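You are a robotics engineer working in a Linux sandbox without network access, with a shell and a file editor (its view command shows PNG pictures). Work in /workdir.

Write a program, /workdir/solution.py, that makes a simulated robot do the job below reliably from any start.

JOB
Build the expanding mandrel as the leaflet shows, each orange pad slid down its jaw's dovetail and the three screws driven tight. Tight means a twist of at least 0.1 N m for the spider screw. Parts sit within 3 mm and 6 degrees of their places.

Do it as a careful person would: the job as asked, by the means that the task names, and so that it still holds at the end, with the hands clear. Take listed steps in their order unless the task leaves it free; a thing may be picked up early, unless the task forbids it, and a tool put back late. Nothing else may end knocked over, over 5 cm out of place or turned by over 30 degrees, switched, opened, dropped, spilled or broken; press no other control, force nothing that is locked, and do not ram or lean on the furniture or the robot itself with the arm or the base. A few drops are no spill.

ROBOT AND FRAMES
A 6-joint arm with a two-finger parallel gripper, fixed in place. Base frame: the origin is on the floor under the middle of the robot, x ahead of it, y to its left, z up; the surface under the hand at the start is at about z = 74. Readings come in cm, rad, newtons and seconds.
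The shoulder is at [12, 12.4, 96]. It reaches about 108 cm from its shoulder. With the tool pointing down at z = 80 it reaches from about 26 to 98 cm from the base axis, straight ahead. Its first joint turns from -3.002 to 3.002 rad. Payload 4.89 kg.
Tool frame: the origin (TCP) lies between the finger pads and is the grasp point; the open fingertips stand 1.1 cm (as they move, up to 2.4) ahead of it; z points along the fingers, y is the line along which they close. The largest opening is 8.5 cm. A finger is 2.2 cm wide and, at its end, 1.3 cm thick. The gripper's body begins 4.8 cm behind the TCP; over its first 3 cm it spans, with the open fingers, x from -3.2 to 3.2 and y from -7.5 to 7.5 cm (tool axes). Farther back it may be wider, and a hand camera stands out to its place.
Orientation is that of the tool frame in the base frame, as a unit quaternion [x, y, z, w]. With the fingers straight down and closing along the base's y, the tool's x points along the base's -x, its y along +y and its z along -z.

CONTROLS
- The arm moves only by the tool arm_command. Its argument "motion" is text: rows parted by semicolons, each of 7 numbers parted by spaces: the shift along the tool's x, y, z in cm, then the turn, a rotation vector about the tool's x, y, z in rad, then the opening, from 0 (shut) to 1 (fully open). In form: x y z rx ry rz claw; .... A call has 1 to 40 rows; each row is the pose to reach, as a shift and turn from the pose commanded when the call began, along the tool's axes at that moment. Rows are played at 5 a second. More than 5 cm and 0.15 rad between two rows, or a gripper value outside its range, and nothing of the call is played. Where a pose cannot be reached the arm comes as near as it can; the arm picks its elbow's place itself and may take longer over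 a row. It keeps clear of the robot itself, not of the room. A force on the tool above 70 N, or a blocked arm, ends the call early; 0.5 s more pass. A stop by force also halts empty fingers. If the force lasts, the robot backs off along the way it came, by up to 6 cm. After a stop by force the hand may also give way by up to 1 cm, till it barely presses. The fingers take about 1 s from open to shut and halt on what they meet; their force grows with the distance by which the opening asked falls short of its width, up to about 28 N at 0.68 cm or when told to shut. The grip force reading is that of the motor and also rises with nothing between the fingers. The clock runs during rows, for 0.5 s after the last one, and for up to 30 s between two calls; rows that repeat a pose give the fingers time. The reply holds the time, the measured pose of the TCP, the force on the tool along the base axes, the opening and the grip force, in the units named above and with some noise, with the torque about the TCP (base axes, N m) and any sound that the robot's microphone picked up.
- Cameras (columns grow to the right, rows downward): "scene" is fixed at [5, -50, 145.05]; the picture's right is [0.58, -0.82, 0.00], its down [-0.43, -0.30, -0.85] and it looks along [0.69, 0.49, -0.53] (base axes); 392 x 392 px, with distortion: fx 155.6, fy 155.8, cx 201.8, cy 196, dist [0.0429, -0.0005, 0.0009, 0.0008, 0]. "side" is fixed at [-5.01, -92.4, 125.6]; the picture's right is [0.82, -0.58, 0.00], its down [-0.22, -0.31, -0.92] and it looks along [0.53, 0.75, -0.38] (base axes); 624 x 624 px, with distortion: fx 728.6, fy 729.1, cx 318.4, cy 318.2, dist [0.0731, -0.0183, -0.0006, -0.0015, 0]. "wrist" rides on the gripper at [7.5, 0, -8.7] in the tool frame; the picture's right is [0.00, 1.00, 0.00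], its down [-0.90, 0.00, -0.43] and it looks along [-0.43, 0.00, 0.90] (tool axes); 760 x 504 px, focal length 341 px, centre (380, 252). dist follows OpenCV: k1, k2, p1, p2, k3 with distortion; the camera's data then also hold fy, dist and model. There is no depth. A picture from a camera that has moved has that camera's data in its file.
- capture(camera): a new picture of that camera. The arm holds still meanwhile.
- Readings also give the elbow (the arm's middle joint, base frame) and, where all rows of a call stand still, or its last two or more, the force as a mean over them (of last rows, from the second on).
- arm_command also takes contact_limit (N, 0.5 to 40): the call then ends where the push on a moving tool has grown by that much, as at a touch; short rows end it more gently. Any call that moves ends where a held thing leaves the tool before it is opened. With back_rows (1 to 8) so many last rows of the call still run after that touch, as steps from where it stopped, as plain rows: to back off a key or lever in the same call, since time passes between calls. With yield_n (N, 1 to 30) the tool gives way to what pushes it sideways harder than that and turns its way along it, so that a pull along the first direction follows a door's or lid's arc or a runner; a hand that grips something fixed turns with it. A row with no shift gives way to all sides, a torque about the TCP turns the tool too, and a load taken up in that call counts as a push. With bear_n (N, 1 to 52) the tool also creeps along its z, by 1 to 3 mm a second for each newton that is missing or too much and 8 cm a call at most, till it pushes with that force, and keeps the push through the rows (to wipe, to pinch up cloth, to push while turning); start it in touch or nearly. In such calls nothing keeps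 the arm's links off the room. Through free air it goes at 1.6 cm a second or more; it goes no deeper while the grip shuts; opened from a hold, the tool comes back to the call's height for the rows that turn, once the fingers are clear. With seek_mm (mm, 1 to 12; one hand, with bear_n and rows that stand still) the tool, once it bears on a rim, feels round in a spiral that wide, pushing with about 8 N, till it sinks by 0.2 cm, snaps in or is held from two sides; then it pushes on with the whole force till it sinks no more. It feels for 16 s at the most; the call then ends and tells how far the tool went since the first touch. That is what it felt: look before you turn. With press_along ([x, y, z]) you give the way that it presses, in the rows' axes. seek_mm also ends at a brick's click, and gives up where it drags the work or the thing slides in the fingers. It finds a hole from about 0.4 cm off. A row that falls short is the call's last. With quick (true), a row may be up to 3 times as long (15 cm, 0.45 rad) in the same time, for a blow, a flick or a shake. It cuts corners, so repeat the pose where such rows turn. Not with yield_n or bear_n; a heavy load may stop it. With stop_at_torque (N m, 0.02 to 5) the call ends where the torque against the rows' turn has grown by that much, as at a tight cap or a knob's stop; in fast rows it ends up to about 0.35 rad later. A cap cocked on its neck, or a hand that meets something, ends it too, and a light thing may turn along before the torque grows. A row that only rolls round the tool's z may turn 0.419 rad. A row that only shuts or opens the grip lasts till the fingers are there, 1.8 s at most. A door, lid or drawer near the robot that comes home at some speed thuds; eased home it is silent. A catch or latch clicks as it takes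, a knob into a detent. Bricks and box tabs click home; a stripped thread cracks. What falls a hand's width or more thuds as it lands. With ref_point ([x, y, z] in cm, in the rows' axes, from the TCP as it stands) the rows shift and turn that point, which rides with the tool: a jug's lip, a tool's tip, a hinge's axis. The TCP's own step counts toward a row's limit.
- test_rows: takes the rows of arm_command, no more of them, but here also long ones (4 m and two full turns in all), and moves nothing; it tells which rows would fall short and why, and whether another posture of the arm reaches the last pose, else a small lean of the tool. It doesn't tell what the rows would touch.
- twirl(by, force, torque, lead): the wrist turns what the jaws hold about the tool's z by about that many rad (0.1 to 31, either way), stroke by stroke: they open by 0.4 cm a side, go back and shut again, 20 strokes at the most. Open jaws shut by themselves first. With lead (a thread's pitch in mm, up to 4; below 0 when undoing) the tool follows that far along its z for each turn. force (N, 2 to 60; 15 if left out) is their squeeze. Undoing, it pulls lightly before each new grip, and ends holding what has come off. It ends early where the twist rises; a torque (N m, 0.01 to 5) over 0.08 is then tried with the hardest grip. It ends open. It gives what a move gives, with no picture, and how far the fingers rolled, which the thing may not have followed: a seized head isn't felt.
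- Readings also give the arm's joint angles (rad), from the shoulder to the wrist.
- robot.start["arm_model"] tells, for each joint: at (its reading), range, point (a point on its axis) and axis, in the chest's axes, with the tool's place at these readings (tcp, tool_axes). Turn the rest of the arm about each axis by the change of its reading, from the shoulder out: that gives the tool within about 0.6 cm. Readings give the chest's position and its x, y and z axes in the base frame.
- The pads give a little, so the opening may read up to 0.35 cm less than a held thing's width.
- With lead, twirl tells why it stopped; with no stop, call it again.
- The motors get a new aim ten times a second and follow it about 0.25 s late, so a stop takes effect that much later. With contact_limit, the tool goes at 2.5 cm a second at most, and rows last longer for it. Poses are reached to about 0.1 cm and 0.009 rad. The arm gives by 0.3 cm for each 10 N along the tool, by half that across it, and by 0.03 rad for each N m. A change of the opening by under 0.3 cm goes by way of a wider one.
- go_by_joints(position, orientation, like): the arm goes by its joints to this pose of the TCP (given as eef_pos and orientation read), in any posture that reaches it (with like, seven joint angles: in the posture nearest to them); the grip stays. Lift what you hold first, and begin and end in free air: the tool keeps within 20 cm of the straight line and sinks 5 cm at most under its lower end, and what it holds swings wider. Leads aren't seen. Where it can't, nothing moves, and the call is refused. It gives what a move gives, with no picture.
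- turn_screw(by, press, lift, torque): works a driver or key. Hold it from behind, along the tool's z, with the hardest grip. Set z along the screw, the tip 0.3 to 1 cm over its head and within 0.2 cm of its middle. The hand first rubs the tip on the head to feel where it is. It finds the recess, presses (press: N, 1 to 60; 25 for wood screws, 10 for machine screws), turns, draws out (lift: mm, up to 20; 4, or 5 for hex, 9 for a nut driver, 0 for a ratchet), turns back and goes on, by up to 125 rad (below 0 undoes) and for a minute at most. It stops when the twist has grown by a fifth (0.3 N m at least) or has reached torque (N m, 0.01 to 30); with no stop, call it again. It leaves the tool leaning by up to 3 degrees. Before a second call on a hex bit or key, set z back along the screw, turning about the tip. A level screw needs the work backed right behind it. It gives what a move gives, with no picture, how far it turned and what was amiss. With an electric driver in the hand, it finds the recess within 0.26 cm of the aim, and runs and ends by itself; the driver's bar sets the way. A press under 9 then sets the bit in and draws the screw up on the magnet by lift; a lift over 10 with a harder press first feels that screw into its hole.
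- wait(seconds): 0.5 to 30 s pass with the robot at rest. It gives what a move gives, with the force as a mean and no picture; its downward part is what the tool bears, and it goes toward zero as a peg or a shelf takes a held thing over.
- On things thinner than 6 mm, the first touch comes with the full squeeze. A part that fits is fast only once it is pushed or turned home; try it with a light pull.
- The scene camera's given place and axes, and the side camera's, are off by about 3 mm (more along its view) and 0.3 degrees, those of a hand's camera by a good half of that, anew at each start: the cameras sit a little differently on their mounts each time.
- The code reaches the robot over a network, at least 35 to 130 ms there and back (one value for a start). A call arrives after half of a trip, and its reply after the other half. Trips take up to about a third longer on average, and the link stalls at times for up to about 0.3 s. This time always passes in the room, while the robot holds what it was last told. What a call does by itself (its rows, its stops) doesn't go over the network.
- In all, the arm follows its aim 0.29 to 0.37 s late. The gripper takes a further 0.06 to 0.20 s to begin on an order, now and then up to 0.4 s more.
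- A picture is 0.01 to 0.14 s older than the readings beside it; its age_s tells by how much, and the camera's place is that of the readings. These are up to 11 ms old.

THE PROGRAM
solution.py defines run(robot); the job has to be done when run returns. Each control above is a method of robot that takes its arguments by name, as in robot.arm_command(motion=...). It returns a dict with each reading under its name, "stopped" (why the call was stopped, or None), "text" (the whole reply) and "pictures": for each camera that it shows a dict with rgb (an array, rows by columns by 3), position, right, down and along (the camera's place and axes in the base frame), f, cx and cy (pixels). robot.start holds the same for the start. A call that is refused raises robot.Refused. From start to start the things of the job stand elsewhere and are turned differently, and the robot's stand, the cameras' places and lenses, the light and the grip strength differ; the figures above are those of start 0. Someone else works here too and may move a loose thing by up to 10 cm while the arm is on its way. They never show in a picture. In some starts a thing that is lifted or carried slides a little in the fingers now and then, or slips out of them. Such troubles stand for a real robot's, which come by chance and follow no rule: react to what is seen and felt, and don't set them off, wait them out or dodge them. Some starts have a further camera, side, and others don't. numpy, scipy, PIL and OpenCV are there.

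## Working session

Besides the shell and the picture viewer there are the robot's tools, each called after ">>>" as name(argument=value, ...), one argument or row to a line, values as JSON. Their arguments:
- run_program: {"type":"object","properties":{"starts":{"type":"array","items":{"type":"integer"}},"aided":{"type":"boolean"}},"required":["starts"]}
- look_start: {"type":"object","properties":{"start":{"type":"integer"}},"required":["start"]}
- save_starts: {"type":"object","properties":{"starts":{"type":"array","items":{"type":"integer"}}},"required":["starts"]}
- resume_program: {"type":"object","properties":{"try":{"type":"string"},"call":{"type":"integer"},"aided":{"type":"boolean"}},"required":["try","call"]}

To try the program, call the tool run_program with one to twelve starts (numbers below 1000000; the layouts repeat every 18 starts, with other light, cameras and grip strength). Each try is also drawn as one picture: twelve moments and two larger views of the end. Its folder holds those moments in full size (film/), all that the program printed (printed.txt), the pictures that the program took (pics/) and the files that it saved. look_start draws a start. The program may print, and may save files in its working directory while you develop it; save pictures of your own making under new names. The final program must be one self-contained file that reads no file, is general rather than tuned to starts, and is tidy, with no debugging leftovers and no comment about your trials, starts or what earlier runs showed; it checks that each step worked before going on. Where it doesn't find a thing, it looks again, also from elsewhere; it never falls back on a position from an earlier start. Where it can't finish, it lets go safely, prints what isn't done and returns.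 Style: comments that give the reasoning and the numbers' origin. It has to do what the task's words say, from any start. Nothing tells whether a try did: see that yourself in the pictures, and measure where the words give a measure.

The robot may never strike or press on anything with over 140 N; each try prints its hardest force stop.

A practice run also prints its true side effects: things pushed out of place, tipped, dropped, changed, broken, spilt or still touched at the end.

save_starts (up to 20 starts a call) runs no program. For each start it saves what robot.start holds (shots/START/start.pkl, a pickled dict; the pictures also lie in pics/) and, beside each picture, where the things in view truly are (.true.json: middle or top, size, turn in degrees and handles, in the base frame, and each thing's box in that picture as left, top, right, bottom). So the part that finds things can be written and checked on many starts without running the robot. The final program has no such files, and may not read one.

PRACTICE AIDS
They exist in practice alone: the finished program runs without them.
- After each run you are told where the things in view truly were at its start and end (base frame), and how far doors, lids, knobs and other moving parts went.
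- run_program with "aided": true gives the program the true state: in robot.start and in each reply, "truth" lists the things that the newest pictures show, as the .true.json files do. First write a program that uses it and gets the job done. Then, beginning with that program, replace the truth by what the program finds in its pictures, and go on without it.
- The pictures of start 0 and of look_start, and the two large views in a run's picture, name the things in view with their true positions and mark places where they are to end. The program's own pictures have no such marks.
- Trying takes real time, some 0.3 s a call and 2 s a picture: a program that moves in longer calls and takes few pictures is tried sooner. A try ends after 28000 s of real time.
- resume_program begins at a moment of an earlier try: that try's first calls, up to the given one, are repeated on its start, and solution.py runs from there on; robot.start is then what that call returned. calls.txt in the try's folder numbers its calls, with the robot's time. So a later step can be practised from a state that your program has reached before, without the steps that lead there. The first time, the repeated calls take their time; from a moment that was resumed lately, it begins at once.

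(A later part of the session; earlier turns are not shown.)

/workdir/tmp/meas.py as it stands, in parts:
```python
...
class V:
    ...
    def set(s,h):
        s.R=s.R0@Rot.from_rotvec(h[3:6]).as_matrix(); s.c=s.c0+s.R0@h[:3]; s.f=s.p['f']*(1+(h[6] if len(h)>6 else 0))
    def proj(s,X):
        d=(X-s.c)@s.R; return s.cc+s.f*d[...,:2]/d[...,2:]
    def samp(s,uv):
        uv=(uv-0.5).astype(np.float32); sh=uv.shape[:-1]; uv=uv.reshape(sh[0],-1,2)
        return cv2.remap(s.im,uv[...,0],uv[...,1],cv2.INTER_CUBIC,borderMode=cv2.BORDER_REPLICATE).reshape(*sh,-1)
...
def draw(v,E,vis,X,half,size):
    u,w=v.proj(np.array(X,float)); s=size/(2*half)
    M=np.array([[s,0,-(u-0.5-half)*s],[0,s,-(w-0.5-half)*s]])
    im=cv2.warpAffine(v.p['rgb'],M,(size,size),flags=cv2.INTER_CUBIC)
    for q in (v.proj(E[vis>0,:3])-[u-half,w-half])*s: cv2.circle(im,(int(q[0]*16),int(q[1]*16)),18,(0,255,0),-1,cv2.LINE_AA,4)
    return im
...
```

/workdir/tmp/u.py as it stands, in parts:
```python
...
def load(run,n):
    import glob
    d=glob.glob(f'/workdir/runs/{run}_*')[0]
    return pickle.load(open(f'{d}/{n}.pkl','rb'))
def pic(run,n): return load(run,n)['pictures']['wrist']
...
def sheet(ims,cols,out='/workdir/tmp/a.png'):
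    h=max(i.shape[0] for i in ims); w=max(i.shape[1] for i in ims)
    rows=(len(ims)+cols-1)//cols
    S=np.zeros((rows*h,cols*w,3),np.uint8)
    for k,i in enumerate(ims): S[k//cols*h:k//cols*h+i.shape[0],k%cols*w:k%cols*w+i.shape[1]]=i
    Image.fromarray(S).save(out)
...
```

View /workdir/tmp/a.png

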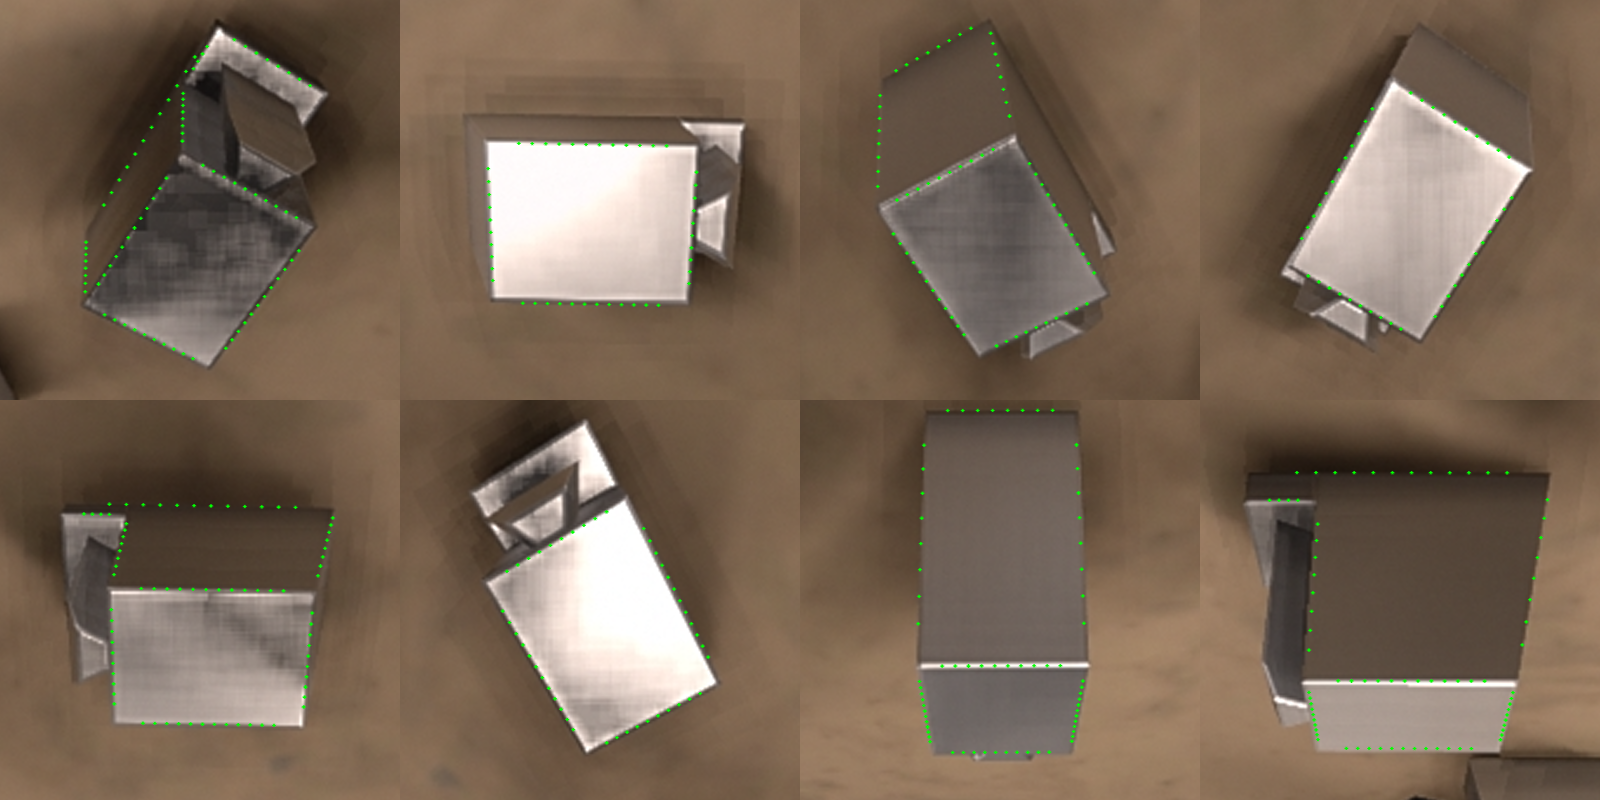

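View /workdir/tmp/b.png

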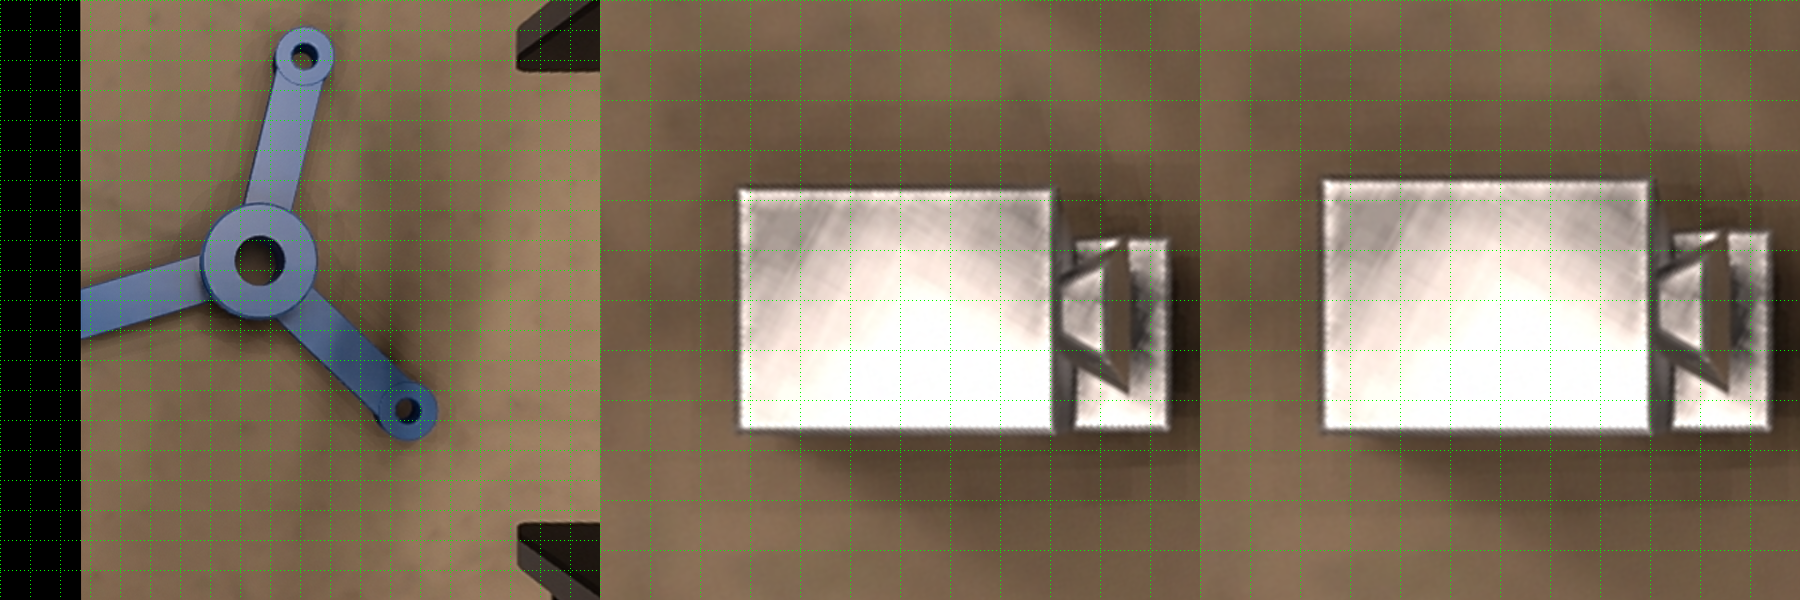

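```bash
cd /workdir/tmp; cat > m4.py <<'E'
from m3 import *
P=pickle.load(open('P3.pkl','rb')); HE=['hx','hy','hz','ha','hb','hc']
mk=lambda ns,f:[(V(pic('004',n)),f) for n in ns]
pj=mk(['pad0','pad1','pad2','pad3','pad4','pad5','pado0','pado1'],pad)
jj=mk(['jaw0','jaw1','jaw2','jaw3','jaw4','jaw5','jawo0','jawo1'],jaw)
bj=mk(['base0','base1','base2','base3','base4','base5','baseo0','baseo1','baseo2'],base)
sj=mk(['spider0','spider1','spider2','spidero'],spider)
cj=mk(['cone0','cone1','coneo'],cone)
P.update(sx=52.55,sy=25.6,syaw=np.radians(77.5),se=.8,sa=.8,sl=7,ser=.42)
fit(sj,P,['sx','sy','syaw'],[10,8,6,4])
SP=['sx','sy','syaw','sh','sR','sr','sl','se','seR','ser','sw','sa']
fit(sj,P,SP,[5,4,3,2,2])
CP=['cx','cy','ch1','ch','cR','cb','cr']
fit(cj,P,CP,[8,6,5,4,3,2,2])
PP=['px','py','pyaw','px0','pw','pg0','pg1','pgd','pR','ph','pz']
JP=['jx','jy','jyaw','jw','jh','jxt','jxo','jxl','jhl','jz']
BP=['x','y','yaw','zp','zr','zt','R','r0','r1','w','t','rp','ro','ri','zs','rs']
fit(pj+sj+cj+jj+bj,P,HE+PP+JP+BP+SP+CP,[2,2,1.5,1.5])
pickle.dump(P,open('P4.pkl','wb'))
for jobs,fr in [(pj,['px','py']),(jj,['jx','jy']),(sj,['sx','sy']),(bj,['x','y']),(cj,['cx','cy'])]:
    print(fr,[tuple(np.round([Q[k]-P[k] for k in fr],3).tolist()) for Q in [fit([j],dict(P),fr,[2,1.5,1.5],False) for j in jobs]])
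sheet([draw(v,*f(P,v.c),X,h,450) for (v,f),X,h in [(sj[1],[52.5,25.6,75],170),(sj[3],[52.5,25.6,75],170),(cj[0],[68.8,1.8,76],120),(cj[2],[68.8,1.8,76],120)]],4)
E
python3 m4.py
```

```text
med 0.8699265616939356 664 sx=52.5524(0.001) sy=25.4449(0.001) syaw=1.3296(0.000)
med 0.2147714887589388 680 sx=52.5574(0.001) sy=25.4451(0.001) syaw=1.3302(0.000) sh=1.8581(0.004) sR=1.6998(0.002) sr=0.7628(0.003) sl=6.9950(0.003) se=0.6458(0.004) seR=0.9583(0.003) ser=0.4308(0.002) sw=0.7688(0.002) sa=0.6076(0.004)
med 0.19806452275743097 309 cx=68.6933(0.002) cy=1.7661(0.002) ch1=2.2360(0.004) ch=4.0189(0.005) cR=4.5047(0.002) cb=1.8027(0.003) cr=0.7466(0.003)
med 0.26262601644503747 5301 hx=-0.0481(0.002) hy=0.1565(0.004) hz=0.3299(0.008) ha=0.0035(0.000) hb=-0.0010(0.000) hc=0.0015(0.000) px=39.6440(0.001) py=26.2793(0.002) pyaw=2.0573(0.001) px0=-1.0086(0.002) pw=2.0864(0.001) pg0=0.5096(0.009) pg1=0.9073(0.009) pgd=0.6920(0.004) pR=9.7029(0.213) ph=3.3546(0.006) pz=74.0470(0.006) jx=50.8408(0.004) jy=-51.9010(0.005) jyaw=-1.0150(0.001) jw=1.1740(0.002) jh=4.0679(0.009) jxt=-1.6428(0.007) jxo=1.3512(0.007) jxl=2.5436(0.009) jhl=0.6196(0.013) jz=74.1599(0.008) x=48.7897(0.001) y=-15.4510(0.001) yaw=-0.0020(0.000) zp=76.5890(0.004) zr=77.2666(0.005) zt=82.4704(0.005) R=9.9292(0.003) r0=3.6547(0.005) r1=9.5731(0.005) w=1.3144(0.004) t=0.2104(0.006) rp=6.9862(0.002) ro=0.6597(0.001) ri=0.3801(0.002) zs=84.6792(0.008) rs=0.4605(0.003) sx=52.5614(0.002) sy=25.4428(0.001) syaw=1.3296(0.000) sh=1.8558(0.006) sR=1.6964(0.002) sr=0.7616(0.003) sl=6.9769(0.004) se=0.6426(0.005) seR=0.9519(0.003) ser=0.4316(0.002) sw=0.7666(0.002) sa=0.5979(0.006) cx=68.6938(0.002) cy=1.7661(0.002) ch1=2.2386(0.005) ch=4.0132(0.007) cR=4.4988(0.003) cb=1.7956(0.003) cr=0.7462(0.003)
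['px', 'py'] [(-0.005, -0.008), (0.017, -0.021), (-0.002, 0.002), (0.001, -0.009), (-0.005, 0.006), (0.003, 0.008), (0.002, -0.001), (0.016, -0.007)]
['jx', 'jy'] [(0.006, 0.004), (-0.001, 0.005), (-0.002, 0.003), (0.002, 0.0), (-0.008, -0.006), (-0.001, -0.006), (0.056, 0.0), (-0.019, 0.018)]
['sx', 'sy'] [(0.014, 0.004), (-0.005, -0.009), (-0.006, 0.005), (-0.001, 0.008)]
['x', 'y'] [(0.002, -0.009), (-0.004, -0.002), (0.007, 0.002), (-0.028, -0.015), (0.025, 0.001), (0.003, 0.011), (0.022, -0.009), (-0.018, 0.008), (0.034, 0.01)]
['cx', 'cy'] [(0.002, 0.002), (-0.009, -0.002), (0.026, -0.004)]
```

View /workdir/tmp/a.png

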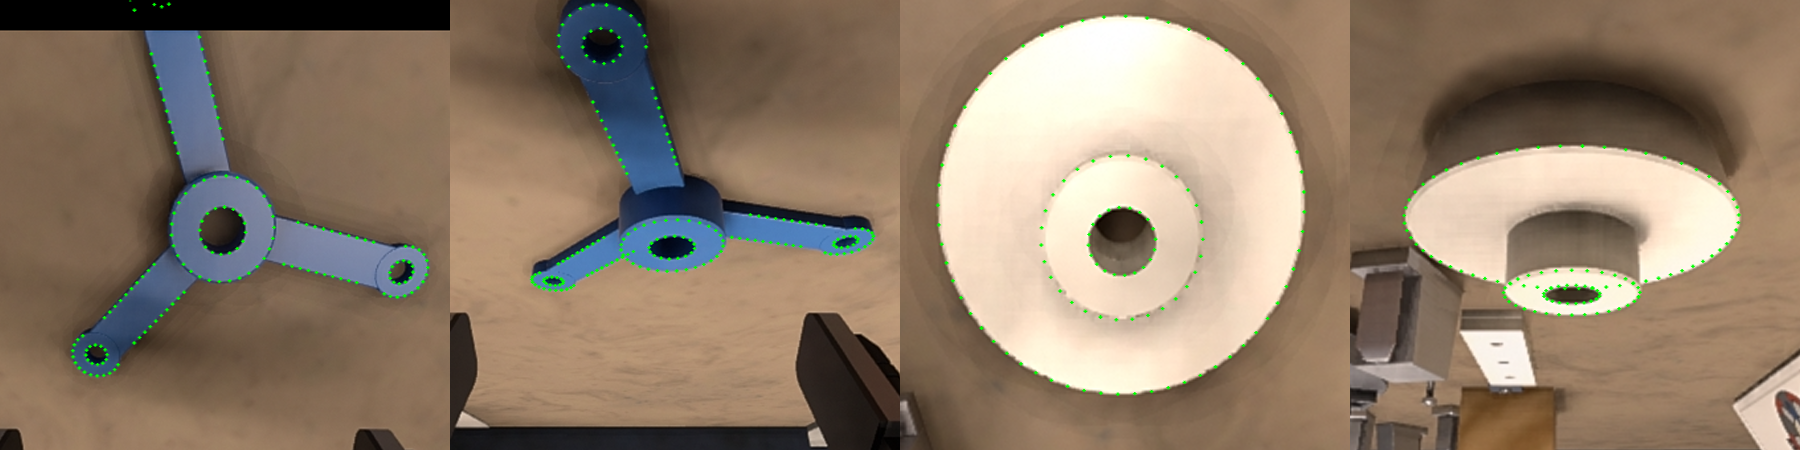

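```bash
cd /workdir/tmp; cat > m5.py <<'E'
from meas import *
P=pickle.load(open('P4.pkl','rb')); h=np.array([P[k] for k in ['hx','hy','hz','ha','hb','hc','hf']])
vs=[V(pic('003',n)) for n in ['v1','v2','v3','v4']]+[V(pic('004','drivero1'))]
for v in vs: v.set(h)
# leaflet corners (from the turned pictures)
def ray(v,px):
    d=v.R@np.array([*(np.array(px)-v.cc)/v.f,1]); return v.c,d/np.linalg.norm(d)
def tri(rs):
    A=0;b=0
    for c,d in rs:
        M=np.eye(3)-np.outer(d,d); A=A+M; b=b+M@c
    return np.linalg.solve(A,b)
f=lambda x,y,i:(760-(x-760*(i%2)),504-(y-504*(i//2)))
BL=tri([ray(vs[i],f(x,y,i)) for i,(x,y) in enumerate([(149,314),(983,408),(88,926),(961,848)])])
BR=tri([ray(vs[i],f(x,y,i)) for i,(x,y) in enumerate([(493,273),(1410,366),(534,882),(1427,803)])])
T4=tri([ray(vs[i],f(x,y,i)) for i,(x,y) in [(0,(401,37)),(2,(423,586))]])
print(BL,BR,T4)
ex=(BR-BL)/np.linalg.norm(BR-BL); ey=T4-BL; ey-=ex*(ex@ey); ey/=np.linalg.norm(ey); print(ex,ey)
ims=[]
for v in (vs[4],vs[3]):
    g=(np.arange(800)+.5)/80
    X=BL+ex*(20.8+g[None,:,None])+ey*(10-g[:,None,None])
    ims.append(np.clip(v.samp(v.proj(X)),0,255).astype(np.uint8))
sheet(ims,2)
E
python3 m5.py; python3 -c "
from PIL import Image
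im=Image.open('/workdir/runs/004_start0/film.png'); print(im.size); im.save('/workdir/tmp/b.png')"
```

```text
[82.11456349  5.48807242 74.69119762] [ 81.96468872 -36.3354189   74.76084392] [ 95.00477185 -25.66150424  97.9881591 ]
[-0.00358348 -0.99999219  0.00166523] [ 4.88161608e-01 -2.95983785e-04  8.72753205e-01]
(1280, 1000)
```

View /workdir/tmp/a.png

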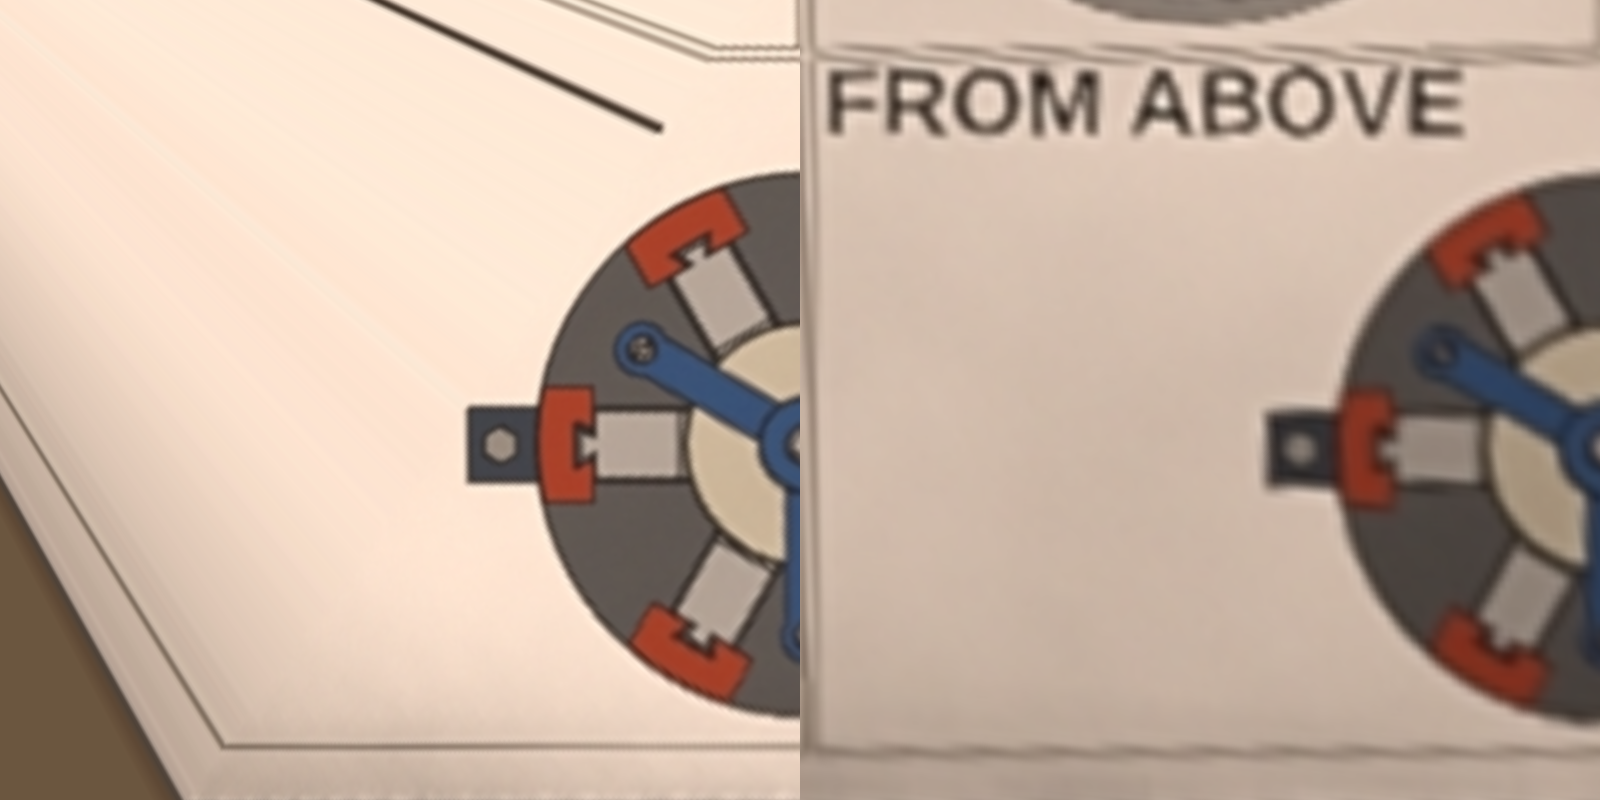

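View /workdir/tmp/b.png

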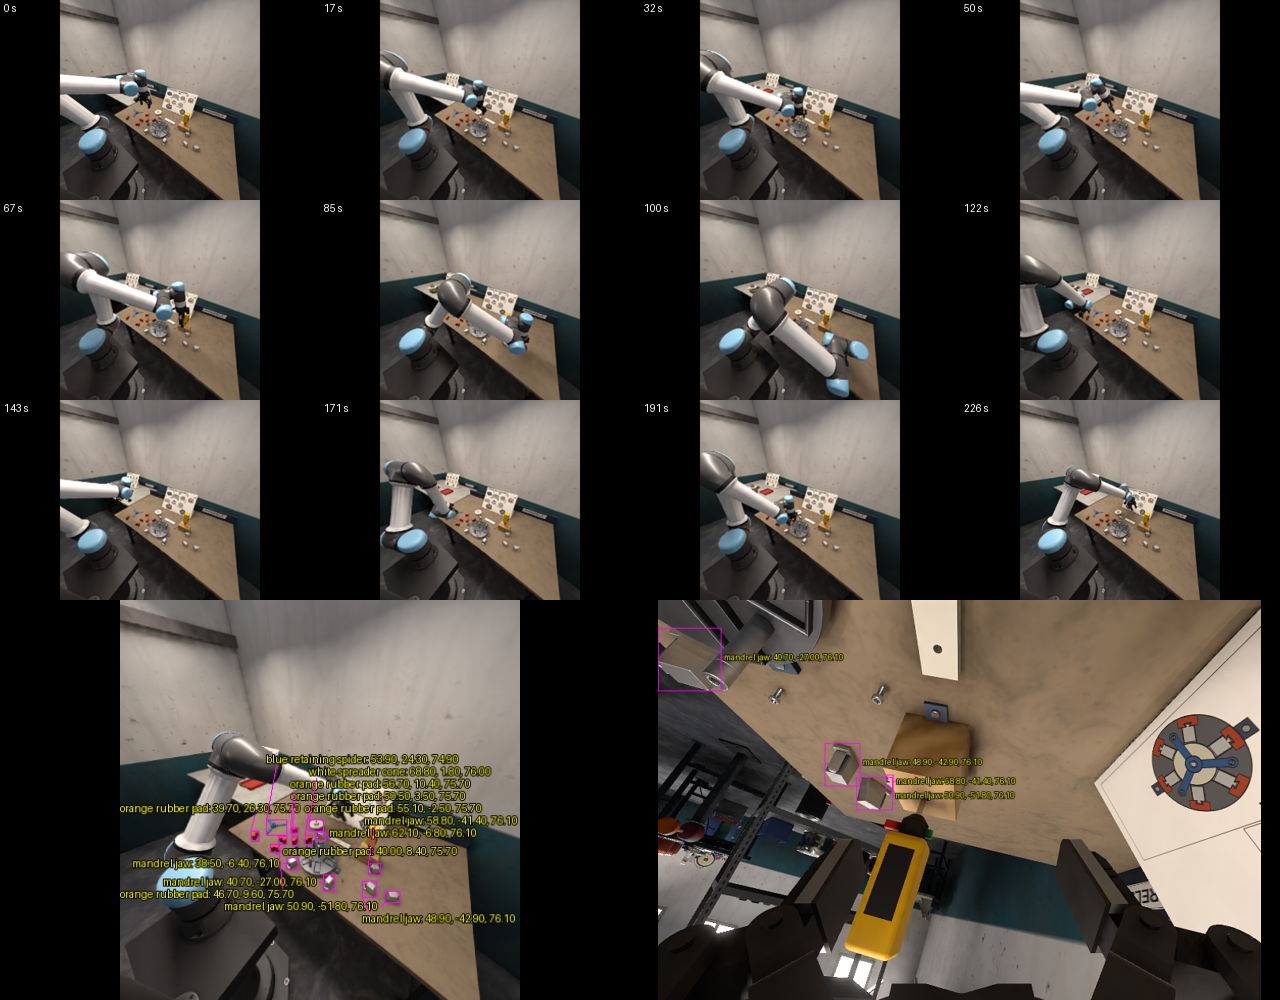

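```bash
cd /workdir
python3 - <<'E'
import pickle,numpy as np
from scipy.spatial.transform import Rotation as Rot
for i in (0,1,2,3):
    s=pickle.load(open(f'shots/{i}/start.pkl','rb')); p=s['pictures']['wrist']; R=Rot.from_quat(s['orientation']).as_matrix()
    print(np.round(R.T@(p['position']-s['eef_pos']),3),np.round(R.T@p['along'],4),np.round(R.T@p['right'],4))
import glob
o=[];al=[]
for f in sorted(glob.glob('runs/004_start0/*.pkl')):
    r=pickle.load(open(f,'rb')); p=r['pictures']['wrist']; s=r['last']; R=Rot.from_quat(s['orientation']).as_matrix()
    o.append(R.T@(p['position']-s['eef_pos'])); al.append(np.r_[R.T@p['along'],R.T@p['right']])
print(np.mean(o,0),np.std(o,0),np.mean(al,0),np.std(al,0), r.keys())
E
cat > lib2.py <<'E'
import numpy as np, cv2, pickle
from scipy.spatial.transform import Rotation as Rot
def rz(a): return Rot.from_rotvec([0,0,a]).as_matrix()
def wrap(a): return (a+np.pi)%(2*np.pi)-np.pi
def orient(yaw,pitch=0.0):
    return rz(yaw)@np.diag([1.,-1,-1])@Rot.from_rotvec([0,-pitch,0]).as_matrix()
def heading(R): return np.arctan2(R[0,1],-R[1,1])
def j1(p): return np.arctan2(p[1],p[0]-6)-np.arcsin(min(1,13.33/np.hypot(p[0]-6,p[1])))
def j6(p,R): return wrap(j1(p)+np.pi-heading(R))
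class Arm:
    def __init__(s,robot):
        s.r=robot; s.read(robot.start); s.g=1.0
    def read(s,r):
        s.last=r; s.p=np.array(r['eef_pos'],float); s.R=Rot.from_quat(r['orientation']).as_matrix(); s.q=r['joint angles']; return r
    def play(s,poses,**kw):
        rows=['%.4f %.4f %.4f %.5f %.5f %.5f %.4f'%(*(s.R.T@(p-s.p)),*Rot.from_matrix(s.R.T@R).as_rotvec(),g) for p,R,g in poses]
        r=s.read(s.r.arm_command(motion='; '.join(rows),**kw)); s.g=poses[-1][2]
        if r['stopped'] or 'out of reach' in r['text']: print('STOP',r['stopped'],[l for l in r['text'].split('\n') if 'reach' in l])
        return r
    def move(s,p=None,R=None,g=None,step=4.5,hold=1,**kw):
        p=s.p if p is None else np.array(p,float); R=s.R if R is None else R; g=s.g if g is None else g
        for _ in range(4):
            a0,a1=heading(s.R),heading(R); turn=wrap(a1-a0)
            want=(j1(p)-s.q[0])-(j6(p,R)-s.q[6]); turn+=2*np.pi*np.round((want-turn)/(2*np.pi))
            T0=rz(-a0)@s.R; rv=Rot.from_matrix(T0.T@rz(-a1)@R).as_rotvec()
            n=int(max(1,np.ceil(np.linalg.norm(p-s.p)/step),np.ceil((abs(turn)+np.linalg.norm(rv))/0.14)))
            poses=[(s.p+(p-s.p)*k/n,rz(a0+turn*k/n)@T0@Rot.from_rotvec(rv*k/n).as_matrix(),g) for k in range(1,n+1)]
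            if n>21: s.play(poses[:20]+poses[19:20],**kw); continue
            return s.play(poses+poses[-1:]*hold,**kw)
    def snap(s,name,cam='wrist'):
        r=s.r.capture(camera=cam)
        r['last']={k:v for k,v in s.last.items() if k not in('pictures','truth')}
        pickle.dump(r,open(f'{name}.pkl','wb'))
        return r
E
cat > body.py <<'E'
def run(robot):
    a=Arm(robot); T=robot.start['truth']; T=T['things'] if isinstance(T,dict) else T
    pickle.dump(robot.start,open('start.pkl','wb'))
    mid=np.mean([t['centre'][:2] for t in T],0); h=np.arctan2(mid[1],mid[0])
    a.move([*a.p[:2],116])
    pol=lambda r,h,z:np.array([r*np.cos(h),r*np.sin(h),z])
    a.move(pol(60,h,118),orient(h+np.pi,-0.15)); a.snap('high')
    pads=np.mean([t['centre'][:2] for t in T if 'pad' in t['name']],0); jaws=np.mean([t['centre'][:2] for t in T if 'jaw' in t['name']],0)
    u=(pads-jaws)/np.linalg.norm(pads-jaws); w=np.array([u[1],-u[0]]); y=np.arctan2(-w[1],-w[0])
    for k,(s,t) in enumerate([(-28,2),(-8,0),(10,0),(28,2),(14,16),(-14,14)]):
        c=mid+u*s+w*t; c*=min(1,84/np.linalg.norm(c))
        a.move([*c,103],orient(y,-0.12)); a.snap(f's{k}')
E
cat lib2.py body.py > solution.py
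```

```text
[ 7.533 -0.067 -8.745] [-0.4287  0.0011  0.9035] [ 1.6e-03  1.0e+00 -4.0e-04]
[ 7.56  0.05 -8.75] [-0.432   0.002   0.9019] [ 8.0e-04  1.0e+00 -1.7e-03]
[ 7.58  0.01 -8.75] [-4.305e-01  1.000e-04  9.026e-01] [4.e-04 1.e+00 0.e+00]
[ 7.5  -0.08 -8.77] [-4.315e-01 -1.000e-04  9.021e-01] [-6.e-04  1.e+00 -1.e-04]
[ 7.50942117 -0.02167859 -8.75778682] [0.06166567 0.06191261 0.02620042] [-4.30058729e-01  4.98606041e-04  9.02801401e-01  7.49906179e-04
  9.99999413e-01 -2.03973047e-04] [7.53598924e-04 8.81211566e-04 3.67978197e-04 7.43954993e-04
 3.44392333e-05 9.66467151e-04] dict_keys(['stopped', 'text', 'taken', 'pictures', 'last', 'cmd'])
```

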